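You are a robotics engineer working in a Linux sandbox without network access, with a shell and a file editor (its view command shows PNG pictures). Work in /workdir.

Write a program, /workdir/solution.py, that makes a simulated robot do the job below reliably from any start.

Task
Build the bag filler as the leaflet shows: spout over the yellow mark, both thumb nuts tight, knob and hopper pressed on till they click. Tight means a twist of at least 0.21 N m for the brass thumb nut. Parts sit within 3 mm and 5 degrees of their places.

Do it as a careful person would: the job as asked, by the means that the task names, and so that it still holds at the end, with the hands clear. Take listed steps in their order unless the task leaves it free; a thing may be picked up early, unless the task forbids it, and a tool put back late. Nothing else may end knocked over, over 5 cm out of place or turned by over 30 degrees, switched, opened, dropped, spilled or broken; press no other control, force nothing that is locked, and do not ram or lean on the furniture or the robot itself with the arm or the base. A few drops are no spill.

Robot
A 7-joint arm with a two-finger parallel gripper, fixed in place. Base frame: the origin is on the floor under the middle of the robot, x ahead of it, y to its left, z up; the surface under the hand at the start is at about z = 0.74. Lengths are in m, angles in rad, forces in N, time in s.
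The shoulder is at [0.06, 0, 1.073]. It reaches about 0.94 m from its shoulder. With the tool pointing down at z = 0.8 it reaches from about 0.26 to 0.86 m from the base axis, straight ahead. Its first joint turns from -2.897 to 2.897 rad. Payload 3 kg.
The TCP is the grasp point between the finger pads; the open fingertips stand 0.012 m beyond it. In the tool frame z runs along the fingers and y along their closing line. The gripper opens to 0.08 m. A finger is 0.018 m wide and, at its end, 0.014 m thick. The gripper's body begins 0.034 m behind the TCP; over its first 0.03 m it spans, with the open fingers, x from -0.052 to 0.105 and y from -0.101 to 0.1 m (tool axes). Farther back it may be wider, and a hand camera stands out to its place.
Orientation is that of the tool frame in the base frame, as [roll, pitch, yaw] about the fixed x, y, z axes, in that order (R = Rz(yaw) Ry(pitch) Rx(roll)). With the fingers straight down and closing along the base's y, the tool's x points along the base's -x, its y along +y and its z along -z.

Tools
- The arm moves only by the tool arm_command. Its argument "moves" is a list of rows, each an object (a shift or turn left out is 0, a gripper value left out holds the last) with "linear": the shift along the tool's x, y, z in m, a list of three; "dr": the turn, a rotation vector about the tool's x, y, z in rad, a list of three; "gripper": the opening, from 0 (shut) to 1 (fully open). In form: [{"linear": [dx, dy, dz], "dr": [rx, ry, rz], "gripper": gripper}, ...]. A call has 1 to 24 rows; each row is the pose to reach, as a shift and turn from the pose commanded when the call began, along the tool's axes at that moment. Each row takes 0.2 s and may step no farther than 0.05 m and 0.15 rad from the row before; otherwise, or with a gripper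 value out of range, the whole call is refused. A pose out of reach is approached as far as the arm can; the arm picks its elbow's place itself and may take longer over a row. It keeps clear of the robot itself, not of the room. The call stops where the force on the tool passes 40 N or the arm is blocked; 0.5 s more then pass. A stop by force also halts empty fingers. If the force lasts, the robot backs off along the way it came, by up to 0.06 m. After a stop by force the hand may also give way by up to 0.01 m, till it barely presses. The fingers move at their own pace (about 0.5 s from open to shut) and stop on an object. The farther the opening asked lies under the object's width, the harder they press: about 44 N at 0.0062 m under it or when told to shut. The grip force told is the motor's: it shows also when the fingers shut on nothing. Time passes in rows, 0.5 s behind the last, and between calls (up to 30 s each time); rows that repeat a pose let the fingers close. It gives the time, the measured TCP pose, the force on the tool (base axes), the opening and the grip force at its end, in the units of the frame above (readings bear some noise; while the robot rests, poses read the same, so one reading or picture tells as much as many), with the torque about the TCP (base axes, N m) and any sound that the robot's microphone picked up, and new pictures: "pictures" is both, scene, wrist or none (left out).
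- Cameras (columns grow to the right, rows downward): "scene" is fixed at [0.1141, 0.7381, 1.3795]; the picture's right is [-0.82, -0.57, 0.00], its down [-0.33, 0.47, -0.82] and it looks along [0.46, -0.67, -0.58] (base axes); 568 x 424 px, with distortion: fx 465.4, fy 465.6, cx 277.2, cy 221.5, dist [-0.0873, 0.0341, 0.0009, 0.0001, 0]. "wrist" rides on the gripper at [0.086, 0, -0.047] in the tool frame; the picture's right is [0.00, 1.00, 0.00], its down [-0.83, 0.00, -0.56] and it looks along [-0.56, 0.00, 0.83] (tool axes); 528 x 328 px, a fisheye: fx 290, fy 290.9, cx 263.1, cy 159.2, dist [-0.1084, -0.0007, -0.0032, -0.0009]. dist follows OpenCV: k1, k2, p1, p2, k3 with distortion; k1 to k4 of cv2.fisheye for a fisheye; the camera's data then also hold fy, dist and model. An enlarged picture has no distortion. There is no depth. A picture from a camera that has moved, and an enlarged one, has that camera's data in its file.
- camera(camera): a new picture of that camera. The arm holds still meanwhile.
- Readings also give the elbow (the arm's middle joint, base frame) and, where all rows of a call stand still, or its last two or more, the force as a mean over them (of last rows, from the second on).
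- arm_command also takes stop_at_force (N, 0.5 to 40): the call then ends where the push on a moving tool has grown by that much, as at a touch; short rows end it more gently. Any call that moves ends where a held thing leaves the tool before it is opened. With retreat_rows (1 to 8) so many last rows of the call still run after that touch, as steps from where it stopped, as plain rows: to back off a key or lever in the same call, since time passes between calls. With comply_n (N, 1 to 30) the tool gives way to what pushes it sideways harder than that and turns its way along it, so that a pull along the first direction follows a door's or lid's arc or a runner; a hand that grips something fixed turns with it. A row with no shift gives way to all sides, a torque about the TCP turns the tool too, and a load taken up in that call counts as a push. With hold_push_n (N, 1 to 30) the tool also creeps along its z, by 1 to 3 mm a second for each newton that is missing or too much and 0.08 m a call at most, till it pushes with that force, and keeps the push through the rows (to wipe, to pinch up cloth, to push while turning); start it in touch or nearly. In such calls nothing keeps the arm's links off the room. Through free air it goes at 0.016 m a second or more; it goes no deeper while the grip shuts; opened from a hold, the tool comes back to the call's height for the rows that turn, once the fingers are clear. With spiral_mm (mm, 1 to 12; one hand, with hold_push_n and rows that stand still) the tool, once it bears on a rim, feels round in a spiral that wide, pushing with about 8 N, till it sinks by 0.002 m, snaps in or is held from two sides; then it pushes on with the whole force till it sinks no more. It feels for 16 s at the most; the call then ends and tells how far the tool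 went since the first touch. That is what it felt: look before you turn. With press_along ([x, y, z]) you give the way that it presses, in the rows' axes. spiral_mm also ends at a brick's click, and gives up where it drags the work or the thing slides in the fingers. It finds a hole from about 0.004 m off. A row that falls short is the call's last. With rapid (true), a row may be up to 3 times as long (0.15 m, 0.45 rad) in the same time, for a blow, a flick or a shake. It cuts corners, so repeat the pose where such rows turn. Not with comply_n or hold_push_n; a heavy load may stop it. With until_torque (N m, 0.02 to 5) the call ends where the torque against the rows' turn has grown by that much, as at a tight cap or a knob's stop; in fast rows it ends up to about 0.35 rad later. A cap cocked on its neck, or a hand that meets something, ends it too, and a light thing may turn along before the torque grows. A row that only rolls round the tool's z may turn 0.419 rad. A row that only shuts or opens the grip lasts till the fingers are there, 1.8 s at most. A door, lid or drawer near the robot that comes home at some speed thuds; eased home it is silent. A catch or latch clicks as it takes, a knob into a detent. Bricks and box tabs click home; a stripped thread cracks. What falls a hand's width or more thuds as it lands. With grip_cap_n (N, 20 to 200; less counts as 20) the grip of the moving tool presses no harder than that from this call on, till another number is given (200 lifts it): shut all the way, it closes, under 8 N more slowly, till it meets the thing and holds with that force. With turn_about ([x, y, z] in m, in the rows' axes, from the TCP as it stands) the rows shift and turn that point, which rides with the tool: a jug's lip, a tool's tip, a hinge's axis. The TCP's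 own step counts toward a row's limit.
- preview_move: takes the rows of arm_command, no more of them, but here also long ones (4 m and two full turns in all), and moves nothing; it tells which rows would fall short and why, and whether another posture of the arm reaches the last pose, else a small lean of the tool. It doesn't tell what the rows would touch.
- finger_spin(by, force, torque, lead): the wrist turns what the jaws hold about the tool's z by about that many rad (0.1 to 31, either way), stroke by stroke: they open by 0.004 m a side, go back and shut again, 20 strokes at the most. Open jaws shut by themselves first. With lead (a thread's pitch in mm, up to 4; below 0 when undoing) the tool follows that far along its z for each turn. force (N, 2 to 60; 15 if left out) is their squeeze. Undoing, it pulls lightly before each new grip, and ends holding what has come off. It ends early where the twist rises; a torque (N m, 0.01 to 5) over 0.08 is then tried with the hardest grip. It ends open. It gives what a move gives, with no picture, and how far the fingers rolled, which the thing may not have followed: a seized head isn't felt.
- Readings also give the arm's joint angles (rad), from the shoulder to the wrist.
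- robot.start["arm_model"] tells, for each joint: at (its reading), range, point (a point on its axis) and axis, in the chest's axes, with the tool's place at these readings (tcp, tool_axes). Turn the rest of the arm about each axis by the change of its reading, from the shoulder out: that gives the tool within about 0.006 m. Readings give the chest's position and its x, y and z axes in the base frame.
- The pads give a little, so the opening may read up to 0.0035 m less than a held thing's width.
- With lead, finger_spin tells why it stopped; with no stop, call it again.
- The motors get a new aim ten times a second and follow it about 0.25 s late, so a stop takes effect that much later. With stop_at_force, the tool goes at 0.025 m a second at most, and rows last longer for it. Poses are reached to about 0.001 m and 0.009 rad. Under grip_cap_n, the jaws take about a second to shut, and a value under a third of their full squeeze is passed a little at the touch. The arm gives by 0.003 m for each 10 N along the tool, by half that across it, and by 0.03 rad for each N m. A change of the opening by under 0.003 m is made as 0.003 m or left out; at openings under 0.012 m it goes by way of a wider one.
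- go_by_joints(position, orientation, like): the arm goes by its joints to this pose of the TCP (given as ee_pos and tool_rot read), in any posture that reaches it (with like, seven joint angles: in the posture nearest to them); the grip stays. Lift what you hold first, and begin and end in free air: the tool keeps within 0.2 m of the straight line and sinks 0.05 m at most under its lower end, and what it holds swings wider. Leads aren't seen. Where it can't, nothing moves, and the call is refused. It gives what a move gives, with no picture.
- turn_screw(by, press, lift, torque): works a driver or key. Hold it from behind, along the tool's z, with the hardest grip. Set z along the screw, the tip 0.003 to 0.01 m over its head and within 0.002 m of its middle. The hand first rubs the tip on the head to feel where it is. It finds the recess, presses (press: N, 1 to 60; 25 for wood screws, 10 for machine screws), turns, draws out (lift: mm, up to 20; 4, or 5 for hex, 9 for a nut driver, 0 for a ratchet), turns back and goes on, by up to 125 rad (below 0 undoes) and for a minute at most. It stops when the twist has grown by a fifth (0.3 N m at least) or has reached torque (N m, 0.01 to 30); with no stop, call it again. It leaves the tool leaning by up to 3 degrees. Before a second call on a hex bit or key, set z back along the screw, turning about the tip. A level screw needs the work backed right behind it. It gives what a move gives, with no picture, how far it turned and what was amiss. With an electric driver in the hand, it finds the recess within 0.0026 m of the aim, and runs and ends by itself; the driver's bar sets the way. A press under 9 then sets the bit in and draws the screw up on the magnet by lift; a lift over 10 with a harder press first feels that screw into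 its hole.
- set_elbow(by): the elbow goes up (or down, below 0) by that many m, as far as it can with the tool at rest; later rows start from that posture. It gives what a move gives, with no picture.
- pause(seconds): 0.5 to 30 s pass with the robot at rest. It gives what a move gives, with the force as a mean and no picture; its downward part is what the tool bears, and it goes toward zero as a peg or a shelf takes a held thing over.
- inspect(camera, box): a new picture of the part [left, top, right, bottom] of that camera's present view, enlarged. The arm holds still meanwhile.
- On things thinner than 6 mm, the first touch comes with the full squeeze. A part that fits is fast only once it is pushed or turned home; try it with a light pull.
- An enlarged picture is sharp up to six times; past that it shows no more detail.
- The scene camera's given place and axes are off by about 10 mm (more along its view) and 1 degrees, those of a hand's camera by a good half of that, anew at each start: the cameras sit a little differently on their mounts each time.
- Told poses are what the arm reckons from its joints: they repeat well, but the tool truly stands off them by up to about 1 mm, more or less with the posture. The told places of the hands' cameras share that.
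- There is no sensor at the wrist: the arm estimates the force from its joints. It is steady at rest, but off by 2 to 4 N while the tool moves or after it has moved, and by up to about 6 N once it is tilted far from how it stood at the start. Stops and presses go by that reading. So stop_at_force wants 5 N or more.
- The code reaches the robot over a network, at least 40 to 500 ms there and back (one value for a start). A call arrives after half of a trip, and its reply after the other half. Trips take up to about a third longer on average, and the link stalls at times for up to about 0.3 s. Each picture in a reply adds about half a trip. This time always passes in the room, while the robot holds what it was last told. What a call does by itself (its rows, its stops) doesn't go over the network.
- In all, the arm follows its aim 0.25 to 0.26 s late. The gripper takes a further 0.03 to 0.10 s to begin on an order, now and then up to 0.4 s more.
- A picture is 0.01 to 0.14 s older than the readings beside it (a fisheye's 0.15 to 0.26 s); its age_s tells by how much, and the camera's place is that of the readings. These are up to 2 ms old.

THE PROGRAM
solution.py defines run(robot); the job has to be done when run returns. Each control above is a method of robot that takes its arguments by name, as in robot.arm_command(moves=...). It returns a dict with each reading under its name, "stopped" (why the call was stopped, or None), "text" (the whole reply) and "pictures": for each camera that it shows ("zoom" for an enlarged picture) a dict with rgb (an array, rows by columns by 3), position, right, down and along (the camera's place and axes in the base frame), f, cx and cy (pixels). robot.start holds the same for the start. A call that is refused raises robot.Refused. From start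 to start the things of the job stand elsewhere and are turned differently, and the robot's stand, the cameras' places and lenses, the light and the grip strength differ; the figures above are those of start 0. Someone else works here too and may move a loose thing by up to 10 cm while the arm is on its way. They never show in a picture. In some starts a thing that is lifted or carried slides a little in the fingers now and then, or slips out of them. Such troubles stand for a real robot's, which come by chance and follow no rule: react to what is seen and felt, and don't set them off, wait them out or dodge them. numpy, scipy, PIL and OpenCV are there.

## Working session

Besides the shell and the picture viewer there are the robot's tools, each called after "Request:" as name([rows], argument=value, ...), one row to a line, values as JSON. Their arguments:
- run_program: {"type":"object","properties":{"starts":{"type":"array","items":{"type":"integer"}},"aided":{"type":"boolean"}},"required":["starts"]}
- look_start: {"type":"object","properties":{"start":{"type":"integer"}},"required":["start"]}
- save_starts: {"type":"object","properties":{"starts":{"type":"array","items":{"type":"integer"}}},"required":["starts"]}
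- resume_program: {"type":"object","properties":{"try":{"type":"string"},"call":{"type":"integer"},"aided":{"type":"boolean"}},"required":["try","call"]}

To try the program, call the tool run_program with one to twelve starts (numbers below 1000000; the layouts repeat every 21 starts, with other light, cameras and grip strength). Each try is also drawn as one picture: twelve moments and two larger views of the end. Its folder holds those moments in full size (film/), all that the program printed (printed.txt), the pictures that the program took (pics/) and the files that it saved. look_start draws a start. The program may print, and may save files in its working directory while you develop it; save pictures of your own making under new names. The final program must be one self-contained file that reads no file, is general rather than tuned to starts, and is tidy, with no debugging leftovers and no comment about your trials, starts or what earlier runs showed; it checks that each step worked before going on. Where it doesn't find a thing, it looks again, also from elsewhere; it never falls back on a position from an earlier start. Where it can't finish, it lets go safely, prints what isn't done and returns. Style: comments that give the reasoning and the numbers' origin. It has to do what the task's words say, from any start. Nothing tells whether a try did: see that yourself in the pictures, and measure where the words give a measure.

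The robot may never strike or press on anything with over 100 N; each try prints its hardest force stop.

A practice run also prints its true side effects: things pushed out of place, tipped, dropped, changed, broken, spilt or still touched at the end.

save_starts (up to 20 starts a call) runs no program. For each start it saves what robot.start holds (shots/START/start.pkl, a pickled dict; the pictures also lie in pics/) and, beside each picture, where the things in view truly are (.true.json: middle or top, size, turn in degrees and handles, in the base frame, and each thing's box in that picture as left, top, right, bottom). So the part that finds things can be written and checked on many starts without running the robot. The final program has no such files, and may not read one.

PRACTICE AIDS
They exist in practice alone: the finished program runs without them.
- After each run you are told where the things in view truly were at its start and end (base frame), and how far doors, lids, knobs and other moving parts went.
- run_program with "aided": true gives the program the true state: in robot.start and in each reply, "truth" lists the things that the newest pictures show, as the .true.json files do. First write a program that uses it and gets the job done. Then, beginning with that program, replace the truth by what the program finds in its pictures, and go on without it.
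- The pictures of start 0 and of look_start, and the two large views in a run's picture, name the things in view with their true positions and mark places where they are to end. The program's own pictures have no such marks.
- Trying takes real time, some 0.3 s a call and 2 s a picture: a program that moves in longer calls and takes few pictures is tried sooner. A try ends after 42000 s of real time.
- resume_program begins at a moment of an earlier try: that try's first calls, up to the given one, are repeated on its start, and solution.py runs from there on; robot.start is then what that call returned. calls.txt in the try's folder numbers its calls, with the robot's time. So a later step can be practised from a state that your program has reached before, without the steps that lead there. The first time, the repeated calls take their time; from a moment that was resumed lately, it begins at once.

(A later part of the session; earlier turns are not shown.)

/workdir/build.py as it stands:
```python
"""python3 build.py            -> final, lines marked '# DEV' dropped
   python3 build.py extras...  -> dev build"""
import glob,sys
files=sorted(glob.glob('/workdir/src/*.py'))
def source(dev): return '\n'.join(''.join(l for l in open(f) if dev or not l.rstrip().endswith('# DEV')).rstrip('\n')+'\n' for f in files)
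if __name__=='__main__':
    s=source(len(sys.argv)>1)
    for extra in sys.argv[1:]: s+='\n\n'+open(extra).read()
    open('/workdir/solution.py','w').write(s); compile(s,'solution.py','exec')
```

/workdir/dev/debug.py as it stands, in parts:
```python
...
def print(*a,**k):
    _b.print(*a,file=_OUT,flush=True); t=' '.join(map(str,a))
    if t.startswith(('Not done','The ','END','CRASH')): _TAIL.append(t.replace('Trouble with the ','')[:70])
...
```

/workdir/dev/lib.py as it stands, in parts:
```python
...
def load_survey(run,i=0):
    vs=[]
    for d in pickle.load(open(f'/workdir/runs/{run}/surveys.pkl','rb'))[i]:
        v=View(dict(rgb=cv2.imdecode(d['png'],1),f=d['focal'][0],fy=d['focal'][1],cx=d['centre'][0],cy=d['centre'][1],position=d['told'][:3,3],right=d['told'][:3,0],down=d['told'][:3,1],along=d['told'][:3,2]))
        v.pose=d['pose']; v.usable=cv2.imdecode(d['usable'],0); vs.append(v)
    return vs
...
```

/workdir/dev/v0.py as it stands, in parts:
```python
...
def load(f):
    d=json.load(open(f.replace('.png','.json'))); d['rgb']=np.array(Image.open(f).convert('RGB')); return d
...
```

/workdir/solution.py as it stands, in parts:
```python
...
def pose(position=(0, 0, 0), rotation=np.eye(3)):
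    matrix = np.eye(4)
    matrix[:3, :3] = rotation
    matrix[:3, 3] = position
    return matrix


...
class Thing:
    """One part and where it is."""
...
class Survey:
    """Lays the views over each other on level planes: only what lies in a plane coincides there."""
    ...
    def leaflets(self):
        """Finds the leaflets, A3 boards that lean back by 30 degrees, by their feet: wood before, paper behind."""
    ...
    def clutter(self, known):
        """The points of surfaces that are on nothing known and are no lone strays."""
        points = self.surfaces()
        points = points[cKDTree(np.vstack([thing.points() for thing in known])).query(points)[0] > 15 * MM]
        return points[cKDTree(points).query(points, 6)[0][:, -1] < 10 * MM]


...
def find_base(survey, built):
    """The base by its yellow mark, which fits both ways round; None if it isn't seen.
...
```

```bash
cd /workdir && export OMP_NUM_THREADS=1 && cat > /tmp/t.py <<'EOF'
exec(open("/workdir/dev/lib.py").read())
r='023_start100'
vs=load_survey(r,0); st=pickle.load(open(f'/workdir/runs/{r}/states.pkl','rb')); st=st[min(st)]
sv=Survey(vs); built=[Thing(*t) for t in st['built']]; loose=[Thing(*t) for t in st['loose']]
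b=find_base(sv,built); print(b[:3,3], built[0].pose[:3,3])
boards=sv.leaflets(); print([x.pose[:3,3] for x in boards],[x[1][:3,3] for x in st['boards']])
print(len(sv.clutter(built+loose+boards)))
EOF
timeout 500 python3 /tmp/t.py; cp -r src dev/src_b7; cp solution.py dev/solution_b7.txt
```

```text
[0.2392 0.4741 0.74  ] [0.2387 0.4735 0.74  ]
[array([0.5083, 0.7236, 0.7441])] [array([0.5083, 0.7236, 0.7441])]
225
```

Request:
run_program(starts=[126,127,128,129,130,131,133,135,136,138,145,146], aided=false)

```text
start 126: the program ran to its end; ended at 1187 s after 498 calls; force stops 0; side effects: none; picture: runs/024_start126/film.png
truly, at the start (base frame, m): filler base middle [0.579, 0.159, 0.827], turned -89.0 degrees; long sleeve middle [0.76, 0.245, 0.795], turned 90.0 degrees; short sleeve middle [0.801, 0.44, 0.764], turned 34.0 degrees; long sleeve middle [0.76, 0.065, 0.795], turned 90.0 degrees; short sleeve middle [0.492, 0.182, 0.753], turned 154.0 degrees; white slide bed middle [0.565, 0.345, 0.748], turned -2.0 degrees; steel spout middle [0.698, 0.0, 0.76], turned 95.0 degrees; green portion slide middle [0.543, -0.084, 0.756], turned -27.0 degrees; grey top plate middle [0.69, 0.442, 0.745], turned 11.0 degrees; green hopper lid middle [0.514, -0.261, 0.756], turned -48.0 degrees; brass thumb nut middle [0.682, 0.197, 0.748], turned -133.0 degrees; brass thumb nut middle [0.662, -0.072, 0.748], turned -15.0 degrees; red slide knob middle [0.696, 0.093, 0.756], turned 82.0 degrees; hopper middle [0.709, -0.165, 0.779], turned -175.0 degrees; grinding cone middle [0.655, -0.305, 0.783], turned -90.0 degrees; wooden mill drawer middle [0.596, -0.405, 0.762], turned -90.0 degrees
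truly, at the end (base frame, m): filler base middle [0.579, 0.159, 0.827], turned -89.0 degrees; long sleeve middle [0.577, 0.259, 0.801], turned 106.0 degrees; long sleeve middle [0.581, 0.059, 0.801], turned 85.0 degrees; white slide bed middle [0.579, 0.158, 0.857], turned -89.0 degrees; steel spout middle [0.578, 0.198, 0.837], turned 61.0 degrees; green portion slide middle [0.563, 0.158, 0.875], turned -88.0 degrees; grey top plate middle [0.579, 0.158, 0.891], turned 91.0 degrees; green hopper lid middle [0.579, 0.159, 0.973], turned -2.0 degrees; brass thumb nut middle [0.576, 0.259, 0.904], turned 100.0 degrees; brass thumb nut middle [0.581, 0.059, 0.904], turned 74.0 degrees; red slide knob middle [0.536, 0.131, 0.893], turned -78.0 degrees; hopper middle [0.579, 0.158, 0.925], turned -144.0 degrees; peg board middle [0.76, 0.155, 0.755], turned -90.0 degrees; leaflet middle [0.902, 0.162, 0.873], turned -90.0 degrees
The bag filler is built.

start 127: the program ran to its end; ended at 947 s after 482 calls; force stops 0; side effects: none; picture: runs/024_start127/film.png
truly, at the start (base frame, m): filler base middle [0.575, 0.255, 0.827], turned -90.0 degrees; long sleeve middle [0.746, 0.343, 0.795], turned 94.0 degrees; short sleeve middle [0.426, 0.225, 0.753], turned 65.0 degrees; long sleeve middle [0.759, 0.164, 0.795], turned 94.0 degrees; short sleeve middle [0.442, 0.285, 0.753], turned -88.0 degrees; white slide bed middle [0.606, 0.436, 0.748], turned -6.0 degrees; steel spout middle [0.68, -0.124, 0.76], turned -147.0 degrees; green portion slide middle [0.598, 0.057, 0.756], turned 179.0 degrees; grey top plate middle [0.702, 0.566, 0.745], turned -17.0 degrees; green hopper lid middle [0.462, -0.095, 0.756], turned -128.0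 degrees; brass thumb nut middle [0.672, 0.275, 0.748], turned 73.0 degrees; brass thumb nut middle [0.666, 0.177, 0.748], turned -19.0 degrees; red slide knob middle [0.346, 0.15, 0.756], turned -16.0 degrees; hopper middle [0.748, 0.054, 0.779], turned 170.0 degrees; grinding cone middle [0.655, -0.205, 0.783], turned -90.0 degrees
truly, at the end (base frame, m): filler base middle [0.575, 0.255, 0.827], turned -90.0 degrees; long sleeve middle [0.575, 0.355, 0.801], turned 64.0 degrees; long sleeve middle [0.575, 0.156, 0.801], turned 82.0 degrees; short sleeve middle [0.576, 0.355, 0.872], turned -32.0 degrees; white slide bed middle [0.576, 0.255, 0.857], turned -90.0 degrees; steel spout middle [0.576, 0.295, 0.837], turned 180.0 degrees; green portion slide middle [0.559, 0.256, 0.875], turned -90.0 degrees; grey top plate middle [0.575, 0.255, 0.891], turned -90.0 degrees; green hopper lid middle [0.575, 0.255, 0.973], turned -88.0 degrees; brass thumb nut middle [0.576, 0.355, 0.904], turned -42.0 degrees; brass thumb nut middle [0.575, 0.155, 0.904], turned -144.0 degrees; red slide knob middle [0.532, 0.23, 0.893], turned -91.0 degrees; hopper middle [0.575, 0.255, 0.925], turned -162.0 degrees; peg board middle [0.752, 0.254, 0.755], turned -86.0 degrees; leaflet middle [0.913, 0.247, 0.873], turned -90.0 degrees
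The bag filler is built.

start 128: the program ran to its end; ended at 1037 s after 528 calls; force stops 0; side effects: none; picture: runs/024_start128/film.png
truly, at the start (base frame, m): filler base middle [0.305, 0.481, 0.827], turned -45.0 degrees; long sleeve middle [0.416, 0.701, 0.795], turned 130.0 degrees; short sleeve middle [0.444, 0.477, 0.753], turned 53.0 degrees; long sleeve middle [0.533, 0.564, 0.795], turned 130.0 degrees; short sleeve middle [0.367, 0.628, 0.753], turned 127.0 degrees; white slide bed middle [0.265, 0.687, 0.748], turned 43.0 degrees; steel spout middle [0.49, 0.435, 0.76], turned -47.0 degrees; green portion slide middle [0.538, 0.355, 0.756], turned 52.0 degrees; grey top plate middle [0.184, 0.771, 0.745], turned 65.0 degrees; green hopper lid middle [0.652, 0.273, 0.756], turned -49.0 degrees; brass thumb nut middle [0.654, 0.499, 0.748], turned 144.0 degrees; brass thumb nut middle [0.409, 0.564, 0.748], turned 139.0 degrees; red slide knob middle [0.308, 0.625, 0.756], turned 118.0 degrees; hopper middle [0.738, 0.418, 0.779], turned -172.0 degrees
truly, at the end (base frame, m): filler base middle [0.304, 0.482, 0.827], turned -44.0 degrees; long sleeve middle [0.233, 0.551, 0.801], turned 142.0 degrees; short sleeve middle [0.376, 0.412, 0.872], turned -52.0 degrees; long sleeve middle [0.376, 0.412, 0.801], turned 132.0 degrees; white slide bed middle [0.305, 0.482, 0.857], turned -44.0 degrees; steel spout middle [0.276, 0.509, 0.837], turned -104.0 degrees; green portion slide middle [0.292, 0.471, 0.875], turned -44.0 degrees; grey top plate middle [0.304, 0.482, 0.891], turned 135.0 degrees; green hopper lid middle [0.304, 0.483, 0.973], turned 72.0 degrees; brass thumb nut middle [0.375, 0.412, 0.904],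 turned 131.0 degrees; brass thumb nut middle [0.233, 0.552, 0.904], turned 35.0 degrees; red slide knob middle [0.292, 0.434, 0.893], turned -60.0 degrees; hopper middle [0.304, 0.482, 0.925], turned -155.0 degrees; peg board middle [0.475, 0.632, 0.755], turned -50.0 degrees
Trouble with the lid: the fingers did not get round the lid.
The bag filler is built.

start 129: the program ran to its end; ended at 2294 s after 997 calls; force stops 0; side effects: none; picture: runs/024_start129/film.png
truly, at the start (base frame, m): filler base middle [0.511, -0.156, 0.827], turned 145.0 degrees; long sleeve middle [0.757, -0.3, 0.795], turned 48.0 degrees; short sleeve middle [0.771, -0.198, 0.753], turned -102.0 degrees; long sleeve middle [0.637, -0.435, 0.795], turned 48.0 degrees; short sleeve middle [0.716, -0.33, 0.761], turned 78.0 degrees; white slide bed middle [0.658, -0.054, 0.748], turned -54.0 degrees; steel spout middle [0.538, -0.339, 0.76], turned 145.0 degrees; green portion slide middle [0.355, -0.396, 0.756], turned -52.0 degrees; grey top plate middle [0.83, -0.057, 0.745], turned -44.0 degrees; green hopper lid middle [0.189, -0.485, 0.756], turned -51.0 degrees; brass thumb nut middle [0.584, -0.388, 0.748], turned 26.0 degrees; brass thumb nut middle [0.653, -0.263, 0.748], turned 130.0 degrees; red slide knob middle [0.31, -0.538, 0.756], turned 146.0 degrees; hopper middle [0.447, -0.534, 0.779], turned 27.0 degrees; grinding cone middle [0.283, -0.643, 0.783], turned -135.0 degrees
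truly, at the end (base frame, m): filler base middle [0.511, -0.157, 0.827], turned 145.0 degrees; long sleeve middle [0.593, -0.214, 0.801], turned 58.0 degrees; short sleeve middle [0.429, -0.1, 0.872], turned -110.0 degrees; long sleeve middle [0.429, -0.1, 0.801], turned 55.0 degrees; short sleeve middle [0.593, -0.214, 0.872], turned -56.0 degrees; white slide bed middle [0.511, -0.157, 0.857], turned 145.0 degrees; steel spout middle [0.543, -0.18, 0.838], turned 165.0 degrees; green portion slide middle [0.506, -0.133, 0.875], turned 145.0 degrees; grey top plate middle [0.512, -0.157, 0.891], turned -35.0 degrees; green hopper lid middle [0.189, -0.485, 0.756], turned -51.0 degrees; brass thumb nut middle [0.429, -0.099, 0.904], turned -13.0 degrees; brass thumb nut middle [0.593, -0.214, 0.904], turned -9.0 degrees; red slide knob middle [0.578, -0.147, 0.77], turned -149.0 degrees; hopper middle [0.447, -0.534, 0.779], turned 27.0 degrees; peg board middle [0.703, -0.371, 0.755], turned -129.0 degrees
Trouble with the short sleeve: the fingers did not get round the short sleeve.
Trouble with the nut: the nut slipped out of the fingers.
Trouble with the nut: it lies the other way up.
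Trouble with the nut: it lies the other way up.
Trouble with the nut: it lies the other way up.
Trouble with the nut: it lies the other way up.
Trouble with the nut: it lies the other way up.
Trouble with the nut: the nut is not where it was seen.
Trouble with the knob: the knob slipped out of the fingers.
Trouble with the knob: the knob is not on its seat.
Trouble with the knob: there is no way to grip the knob.
Trouble with the knob: there is no way to grip the knob.
Trouble with the knob: there is no way to grip the knob.
Trouble with the knob: there is no way to grip the knob.
Trouble with the knob: there is no way to grip the knob.
Trouble with the knob: no knob is to be seen.
Not done: knob, hopper, lid.

start 130: the program ran to its end; ended at 2537 s after 1197 calls; force stops 0; side effects: none; picture: runs/024_start130/film.png
truly, at the start (base frame, m): filler base middle [0.575, 0.155, 0.827], turned -90.0 degrees; long sleeve middle [0.76, 0.241, 0.795], turned 88.0 degrees; short sleeve middle [0.664, 0.2, 0.753], turned 109.0 degrees; long sleeve middle [0.753, 0.061, 0.795], turned 88.0 degrees; short sleeve middle [0.671, 0.26, 0.753], turned 15.0 degrees; white slide bed middle [0.598, 0.343, 0.748], turned -4.0 degrees; steel spout middle [0.684, -0.205, 0.76], turned -21.0 degrees; green portion slide middle [0.605, -0.028, 0.756], turned -3.0 degrees; grey top plate middle [0.649, 0.45, 0.745], turned 2.0 degrees; green hopper lid middle [0.41, -0.109, 0.756], turned -105.0 degrees; brass thumb nut middle [0.689, 0.059, 0.748], turned -34.0 degrees; brass thumb nut middle [0.418, 0.144, 0.748], turned -100.0 degrees; red slide knob middle [0.74, -0.183, 0.756], turned 180.0 degrees; hopper middle [0.742, -0.059, 0.779], turned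 88.0 degrees; peg board middle [0.756, 0.151, 0.755], turned -92.0 degrees
truly, at the end (base frame, m): filler base middle [0.577, 0.249, 0.827], turned -106.0 degrees; short sleeve middle [0.55, 0.152, 0.873], turned -30.0 degrees; long sleeve middle [0.55, 0.153, 0.801], turned 68.0 degrees; white slide bed middle [0.578, 0.249, 0.857], turned -106.0 degrees; green portion slide middle [0.571, 0.271, 0.877], turned -104.0 degrees; grey top plate middle [0.577, 0.249, 0.893], turned 74.0 degrees; green hopper lid middle [0.41, -0.109, 0.756], turned -105.0 degrees; brass thumb nut middle [0.55, 0.153, 0.907], turned 117.0 degrees; brass thumb nut middle [0.604, 0.345, 0.906], turned -133.0 degrees; red slide knob middle [0.74, -0.183, 0.756], turned 180.0 degrees; peg board middle [0.763, 0.15, 0.755], turned -96.0 degrees; leaflet middle [0.909, 0.186, 0.873], turned -90.0 degrees
Trouble with the short sleeve: the short sleeve slipped out of the fingers.
Trouble with the top plate: the top plate is not on its seat.
Trouble with the top plate: the top plate is not on its seat.
Trouble with the top plate: no top plate is to be seen.
Trouble with the top plate: the top plate slipped out of the fingers.
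Trouble with the nut: the nut has stuck before its seat.
Trouble with the knob: the slide is not where it was.
Trouble with the knob: the slide is not where it was.
Trouble with the knob: the slide is not where it was.
Trouble with the knob: the slide is not where it was.
Trouble with the knob: the slide is not where it was.
Trouble with the knob: the slide is not where it was.
Trouble with the knob: the slide is not where it was.
Trouble with the knob: the slide is not where it was.
Not done: knob, hopper, lid.

start 131: the program ran to its end; ended at 1224 s after 522 calls; force stops 0; side effects: none; picture: runs/024_start131/film.png
truly, at the start (base frame, m): filler base middle [0.573, 0.205, 0.827], turned -89.0 degrees; long sleeve middle [0.745, 0.29, 0.795], turned 89.0 degrees; short sleeve middle [0.58, 0.468, 0.749], turned 149.0 degrees; long sleeve middle [0.743, 0.11, 0.795], turned 89.0 degrees; short sleeve middle [0.762, 0.374, 0.753], turned 36.0 degrees; white slide bed middle [0.581, 0.382, 0.748], turned -1.0 degrees; steel spout middle [0.739, -0.013, 0.76], turned -9.0 degrees; green portion slide middle [0.616, -0.034, 0.756], turned 9.0 degrees; grey top plate middle [0.574, 0.517, 0.745], turned -17.0 degrees; green hopper lid middle [0.403, -0.014, 0.756], turned 79.0 degrees; brass thumb nut middle [0.682, 0.092, 0.748], turned -18.0 degrees; brass thumb nut middle [0.668, 0.264, 0.748], turned 110.0 degrees; red slide knob middle [0.468, 0.148, 0.756], turned -1.0 degrees; hopper middle [0.762, -0.164, 0.779], turned -160.0 degrees
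truly, at the end (base frame, m): filler base middle [0.572, 0.205, 0.827], turned -89.0 degrees; long sleeve middle [0.57, 0.305, 0.801], turned 97.0 degrees; white slide bed middle [0.572, 0.204, 0.857], turned -89.0 degrees; steel spout middle [0.572, 0.244, 0.837], turned -59.0 degrees; green portion slide middle [0.556, 0.204, 0.875], turned -89.0 degrees; grey top plate middle [0.572, 0.205, 0.891], turned -89.0 degrees; green hopper lid middle [0.572, 0.204, 0.973], turned 95.0 degrees; brass thumb nut middle [0.574, 0.105, 0.904], turned -136.0 degrees; brass thumb nut middle [0.571, 0.305, 0.904], turned -8.0 degrees; red slide knob middle [0.529, 0.178, 0.893], turned -12.0 degrees; hopper middle [0.572, 0.205, 0.925], turned -114.0 degrees; peg board middle [0.744, 0.2, 0.755], turned -91.0 degrees; leaflet middle [0.9, 0.202, 0.873], turned -90.0 degrees
Trouble with the nut: the nut is not where it was seen.
The bag filler is built.

start 133: the program ran to its end; ended at 912 s after 477 calls; force stops 0; side effects: none; picture: runs/024_start133/film.png
truly, at the start (base frame, m): filler base middle [0.574, 0.105, 0.827], turned -92.0 degrees; long sleeve middle [0.751, 0.184, 0.795], turned 98.0 degrees; short sleeve middle [0.629, 0.432, 0.764], turned -71.0 degrees; long sleeve middle [0.777, 0.006, 0.795], turned 98.0 degrees; short sleeve middle [0.467, 0.016, 0.753], turned 18.0 degrees; white slide bed middle [0.553, 0.308, 0.748], turned 174.0 degrees; steel spout middle [0.671, 0.004, 0.76], turned 110.0 degrees; green portion slide middle [0.527, -0.085, 0.756], turned 3.0 degrees; grey top plate middle [0.61, 0.416, 0.745], turned 8.0 degrees; green hopper lid middle [0.516, -0.225, 0.756], turned 12.0 degrees; brass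 thumb nut middle [0.743, 0.33, 0.748], turned -13.0 degrees; brass thumb nut middle [0.692, 0.203, 0.748], turned -176.0 degrees; red slide knob middle [0.756, -0.084, 0.756], turned 156.0 degrees; hopper middle [0.739, -0.21, 0.779], turned -45.0 degrees; grinding cone middle [0.655, -0.355, 0.783], turned -90.0 degrees; wooden mill drawer middle [0.596, -0.455, 0.762], turned -90.0 degrees
truly, at the end (base frame, m): filler base middle [0.573, 0.105, 0.827], turned -91.0 degrees; long sleeve middle [0.576, 0.204, 0.801], turned 114.0 degrees; short sleeve middle [0.576, 0.205, 0.872], turned -73.0 degrees; long sleeve middle [0.571, 0.005, 0.801], turned 112.0 degrees; white slide bed middle [0.573, 0.106, 0.857], turned -91.0 degrees; steel spout middle [0.574, 0.146, 0.837], turned 59.0 degrees; green portion slide middle [0.557, 0.107, 0.875], turned -91.0 degrees; grey top plate middle [0.573, 0.106, 0.891], turned 89.0 degrees; green hopper lid middle [0.573, 0.106, 0.973], turned 55.0 degrees; brass thumb nut middle [0.571, 0.005, 0.904], turned -75.0 degrees; brass thumb nut middle [0.576, 0.205, 0.904], turned 49.0 degrees; red slide knob middle [0.529, 0.081, 0.893], turned 110.0 degrees; hopper middle [0.573, 0.106, 0.925], turned -18.0 degrees; peg board middle [0.764, 0.095, 0.755], turned -82.0 degrees; leaflet middle [0.917, 0.072, 0.873], turned -90.0 degrees
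The bag filler is built.

start 135: the program ran to its end; ended at 2118 s after 877 calls; force stops 0; side effects: none; picture: runs/024_start135/film.png
truly, at the start (base frame, m): filler base middle [0.638, 0.148, 0.827], turned -87.0 degrees; long sleeve middle [0.81, 0.245, 0.795], turned 90.0 degrees; short sleeve middle [0.753, 0.267, 0.753], turned 146.0 degrees; long sleeve middle [0.81, 0.065, 0.795], turned 90.0 degrees; short sleeve middle [0.732, 0.045, 0.753], turned -54.0 degrees; white slide bed middle [0.69, 0.35, 0.748], turned 0.0 degrees; steel spout middle [0.79, -0.001, 0.76], turned -171.0 degrees; green portion slide middle [0.645, -0.047, 0.756], turned 0.0 degrees; grey top plate middle [0.617, 0.466, 0.745], turned 17.0 degrees; green hopper lid middle [0.529, -0.231, 0.756], turned -55.0 degrees; brass thumb nut middle [0.466, 0.098, 0.748], turned -45.0 degrees; brass thumb nut middle [0.531, -0.009, 0.748], turned 91.0 degrees; red slide knob middle [0.727, 0.177, 0.756], turned 27.0 degrees; hopper middle [0.778, -0.099, 0.779], turned -178.0 degrees
truly, at the end (base frame, m): filler base middle [0.638, 0.148, 0.827], turned -88.0 degrees; long sleeve middle [0.635, 0.248, 0.801], turned 83.0 degrees; short sleeve middle [0.635, 0.248, 0.872], turned -34.0 degrees; long sleeve middle [0.642, 0.048, 0.801], turned 101.0 degrees; short sleeve middle [0.642, 0.048, 0.873], turned 156.0 degrees; white slide bed middle [0.639, 0.148, 0.857], turned -88.0 degrees; steel spout middle [0.638, 0.184, 0.868], turned 165.0 degrees; green portion slide middle [0.497, 0.282, 0.756], turned -59.0 degrees; grey top plate middle [0.617, 0.466, 0.745], turned 17.0 degrees; green hopper lid middle [0.529, -0.231, 0.756], turned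 -55.0 degrees; brass thumb nut middle [0.466, 0.098, 0.748], turned -45.0 degrees; brass thumb nut middle [0.531, -0.009, 0.748], turned 91.0 degrees; red slide knob middle [0.727, 0.177, 0.756], turned 27.0 degrees; hopper middle [0.778, -0.099, 0.779], turned -178.0 degrees; peg board middle [0.81, 0.155, 0.755], turned -90.0 degrees
Trouble with the spout: the spout is not where it was seen.
Trouble with the spout: the fingers did not get round the spout.
Trouble with the slide: the slide does not go on.
Trouble with the slide: the slide does not go on.
Trouble with the slide: the slide does not go on.
Trouble with the slide: the slide does not go on.
Trouble with the slide: the slide does not go on.
Trouble with the slide: the slide does not go on.
Trouble with the slide: the slide does not go on.
Trouble with the slide: the slide does not go on.
The hand could not be put out of the way: the slide slipped out of the fingers.
Not done: slide, top plate, nut, nut, knob, hopper, lid.

start 136: the program ran to its end; ended at 1253 s after 583 calls; force stops 0; side effects: none; picture: runs/024_start136/film.png
truly, at the start (base frame, m): filler base middle [0.575, 0.205, 0.827], turned -90.0 degrees; long sleeve middle [0.761, 0.249, 0.795], turned 89.0 degrees; short sleeve middle [0.759, 0.466, 0.749], turned -173.0 degrees; long sleeve middle [0.758, 0.069, 0.795], turned 89.0 degrees; short sleeve middle [0.473, 0.136, 0.753], turned 154.0 degrees; white slide bed middle [0.585, 0.432, 0.748], turned 0.0 degrees; steel spout middle [0.655, 0.025, 0.76], turned 90.0 degrees; green portion slide middle [0.529, -0.026, 0.756], turned 4.0 degrees; grey top plate middle [0.698, 0.517, 0.745], turned -4.0 degrees; green hopper lid middle [0.494, -0.183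, 0.756], turned 129.0 degrees; brass thumb nut middle [0.699, 0.279, 0.748], turned -103.0 degrees; brass thumb nut middle [0.667, 0.134, 0.748], turned 156.0 degrees; red slide knob middle [0.681, -0.147, 0.756], turned -102.0 degrees; hopper middle [0.79, -0.119, 0.779], turned -176.0 degrees; wooden mill drawer middle [0.596, -0.355, 0.762], turned -90.0 degrees; grinding cone middle [0.655, -0.255, 0.783], turned -90.0 degrees
truly, at the end (base frame, m): filler base middle [0.575, 0.206, 0.827], turned -90.0 degrees; long sleeve middle [0.574, 0.305, 0.801], turned 100.0 degrees; long sleeve middle [0.576, 0.105, 0.801], turned 110.0 degrees; short sleeve middle [0.574, 0.305, 0.872], turned -163.0 degrees; white slide bed middle [0.574, 0.205, 0.857], turned -89.0 degrees; steel spout middle [0.574, 0.245, 0.837], turned 31.0 degrees; green portion slide middle [0.558, 0.205, 0.875], turned -89.0 degrees; grey top plate middle [0.574, 0.205, 0.891], turned -89.0 degrees; green hopper lid middle [0.574, 0.205, 0.973], turned 175.0 degrees; brass thumb nut middle [0.574, 0.306, 0.904], turned 137.0 degrees; brass thumb nut middle [0.575, 0.106, 0.904], turned 27.0 degrees; red slide knob middle [0.531, 0.179, 0.893], turned -116.0 degrees; hopper middle [0.574, 0.205, 0.925], turned -145.0 degrees; peg board middle [0.759, 0.159, 0.755], turned -91.0 degrees; leaflet middle [0.905, 0.225, 0.873], turned -89.0 degrees
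Trouble with the slide: the slide slipped out of the fingers.
The bag filler is built.

start 138: the program ran to its end; ended at 1248 s after 527 calls; force stops 0; side effects: none; picture: runs/024_start138/film.png
truly, at the start (base frame, m): filler base middle [0.575, 0.305, 0.827], turned -90.0 degrees; long sleeve middle [0.776, 0.458, 0.795], turned 85.0 degrees; short sleeve middle [0.761, 0.422, 0.761], turned 12.0 degrees; long sleeve middle [0.759, 0.279, 0.795], turned 85.0 degrees; short sleeve middle [0.656, 0.637, 0.763], turned 176.0 degrees; white slide bed middle [0.498, 0.499, 0.748], turned 12.0 degrees; steel spout middle [0.631, -0.014, 0.76], turned 103.0 degrees; green portion slide middle [0.614, 0.111, 0.756], turned 180.0 degrees; grey top plate middle [0.584, 0.612, 0.745], turned 6.0 degrees; green hopper lid middle [0.417, 0.05, 0.756], turned -86.0 degrees; brass thumb nut middle [0.699, 0.437, 0.748], turned -148.0 degrees; brass thumb nut middle [0.683, 0.336, 0.748], turned 38.0 degrees; red slide knob middle [0.456, 0.241, 0.756], turned -179.0 degrees; hopper middle [0.852, 0.025, 0.779], turned 109.0 degrees; grinding cone middle [0.655, -0.155, 0.783], turned -90.0 degrees; wooden mill drawer middle [0.596, -0.255, 0.762], turned -90.0 degrees
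truly, at the end (base frame, m): filler base middle [0.574, 0.305, 0.827], turned -90.0 degrees; long sleeve middle [0.574, 0.405, 0.801], turned 136.0 degrees; long sleeve middle [0.574, 0.205, 0.801], turned 75.0 degrees; white slide bed middle [0.574, 0.306, 0.857], turned -90.0 degrees; steel spout middle [0.574, 0.346, 0.837], turned 30.0 degrees; green portion slide middle [0.558, 0.304, 0.875], turned -90.0 degrees; grey top plate middle [0.574, 0.304, 0.891], turned -90.0 degrees; green hopper lid middle [0.574, 0.305, 0.973], turned -71.0 degrees; brass thumb nut middle [0.574, 0.405, 0.904], turned 105.0 degrees; brass thumb nut middle [0.574, 0.205, 0.904], turned -97.0 degrees; red slide knob middle [0.531, 0.278, 0.893], turned 166.0 degrees; hopper middle [0.574, 0.304, 0.925], turned 138.0 degrees; peg board middle [0.768, 0.369, 0.755], turned -96.0 degrees; leaflet middle [0.913, 0.358, 0.873], turned -90.0 degrees
Trouble with the slide: the slide is not where it was seen.
The bag filler is built.

start 145: the program ran to its end; ended at 1581 s after 743 calls; force stops 0; side effects: none; picture: runs/024_start145/film.png
truly, at the start (base frame, m): filler base middle [0.555, 0.11, 0.827], turned -103.0 degrees; long sleeve middle [0.76, 0.195, 0.795], turned 90.0 degrees; short sleeve middle [0.792, 0.292, 0.753], turned 169.0 degrees; long sleeve middle [0.76, 0.015, 0.795], turned 90.0 degrees; short sleeve middle [0.753, -0.039, 0.753], turned 171.0 degrees; white slide bed middle [0.598, 0.31, 0.748], turned -10.0 degrees; steel spout middle [0.681, -0.019, 0.76], turned 105.0 degrees; green portion slide middle [0.6, -0.135, 0.756], turned -145.0 degrees; grey top plate middle [0.703, 0.428, 0.745], turned -9.0 degrees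; green hopper lid middle [0.552, -0.285, 0.756], turned 1.0 degrees; brass thumb nut middle [0.675, 0.156, 0.748], turned -42.0 degrees; brass thumb nut middle [0.698, 0.068, 0.748], turned -48.0 degrees; red slide knob middle [0.651, -0.244, 0.756], turned 23.0 degrees; hopper middle [0.747, -0.125, 0.779], turned 98.0 degrees; peg board middle [0.76, 0.105, 0.755], turned -90.0 degrees
truly, at the end (base frame, m): filler base middle [0.555, 0.11, 0.827], turned -103.0 degrees; long sleeve middle [0.577, 0.207, 0.801], turned 84.0 degrees; long sleeve middle [0.533, 0.013, 0.801], turned 95.0 degrees; short sleeve middle [0.533, 0.013, 0.872], turned 129.0 degrees; white slide bed middle [0.555, 0.11, 0.857], turned -103.0 degrees; steel spout middle [0.563, 0.15, 0.838], turned 3.0 degrees; green portion slide middle [0.539, 0.113, 0.875], turned -103.0 degrees; grey top plate middle [0.554, 0.11, 0.891], turned 77.0 degrees; green hopper lid middle [0.554, 0.109, 0.973], turned 49.0 degrees; brass thumb nut middle [0.533, 0.012, 0.904], turned 149.0 degrees; red slide knob middle [0.506, 0.094, 0.893], turned -20.0 degrees; hopper middle [0.554, 0.109, 0.925], turned 130.0 degrees; peg board middle [0.76, 0.105, 0.755], turned -90.0 degrees
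Trouble with the bed: the bed is not where it was seen.
Trouble with the nut: the nut slipped out of the fingers.
Trouble with the nut: it lies the other way up.
Trouble with the nut: the nut is not where it was seen.
Trouble with the nut: it lies the other way up.
Trouble with the nut: the nut is not where it was seen.
The bag filler is built.

start 146: the program ran to its end; ended at 1271 s after 544 calls; force stops 0; side effects: none; picture: runs/024_start146/film.png
truly, at the start (base frame, m): filler base middle [0.556, 0.181, 0.827], turned -91.0 degrees; long sleeve middle [0.76, 0.245, 0.795], turned 90.0 degrees; short sleeve middle [0.667, 0.171, 0.753], turned -62.0 degrees; long sleeve middle [0.76, 0.065, 0.795], turned 90.0 degrees; short sleeve middle [0.689, 0.069, 0.753], turned 11.0 degrees; white slide bed middle [0.64, 0.35, 0.748], turned 0.0 degrees; steel spout middle [0.836, -0.151, 0.76], turned -133.0 degrees; green portion slide middle [0.527, -0.046, 0.756], turned 21.0 degrees; grey top plate middle [0.673, 0.44, 0.745], turned 1.0 degrees; green hopper lid middle [0.5, -0.206, 0.756], turned 92.0 degrees; brass thumb nut middle [0.515, 0.419, 0.748], turned 87.0 degrees; brass thumb nut middle [0.644, 0.015, 0.748], turned 53.0 degrees; red slide knob middle [0.766, -0.038, 0.756], turned 93.0 degrees; hopper middle [0.712, -0.169, 0.779], turned 14.0 degrees
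truly, at the end (base frame, m): filler base middle [0.556, 0.181, 0.827], turned -91.0 degrees; long sleeve middle [0.558, 0.281, 0.801], turned 96.0 degrees; white slide bed middle [0.556, 0.181, 0.857], turned -91.0 degrees; steel spout middle [0.557, 0.221, 0.838], turned -156.0 degrees; green portion slide middle [0.54, 0.182, 0.875], turned -91.0 degrees; grey top plate middle [0.556, 0.182, 0.891], turned 89.0 degrees; green hopper lid middle [0.555, 0.182, 0.973], turned 136.0 degrees; brass thumb nut middle [0.553, 0.081, 0.904], turned 4.0 degrees; brass thumb nut middle [0.558, 0.281, 0.904], turned 115.0 degrees; red slide knob middle [0.512, 0.156, 0.893], turned 76.0 degrees; hopper middle [0.556, 0.182, 0.925], turned 58.0 degrees; peg board middle [0.76, 0.155, 0.755], turned -90.0 degrees; leaflet middle [0.902, 0.162, 0.873], turned -91.0 degrees
Trouble with the bed: the bed is not where it was seen.
The bag filler is built.
```

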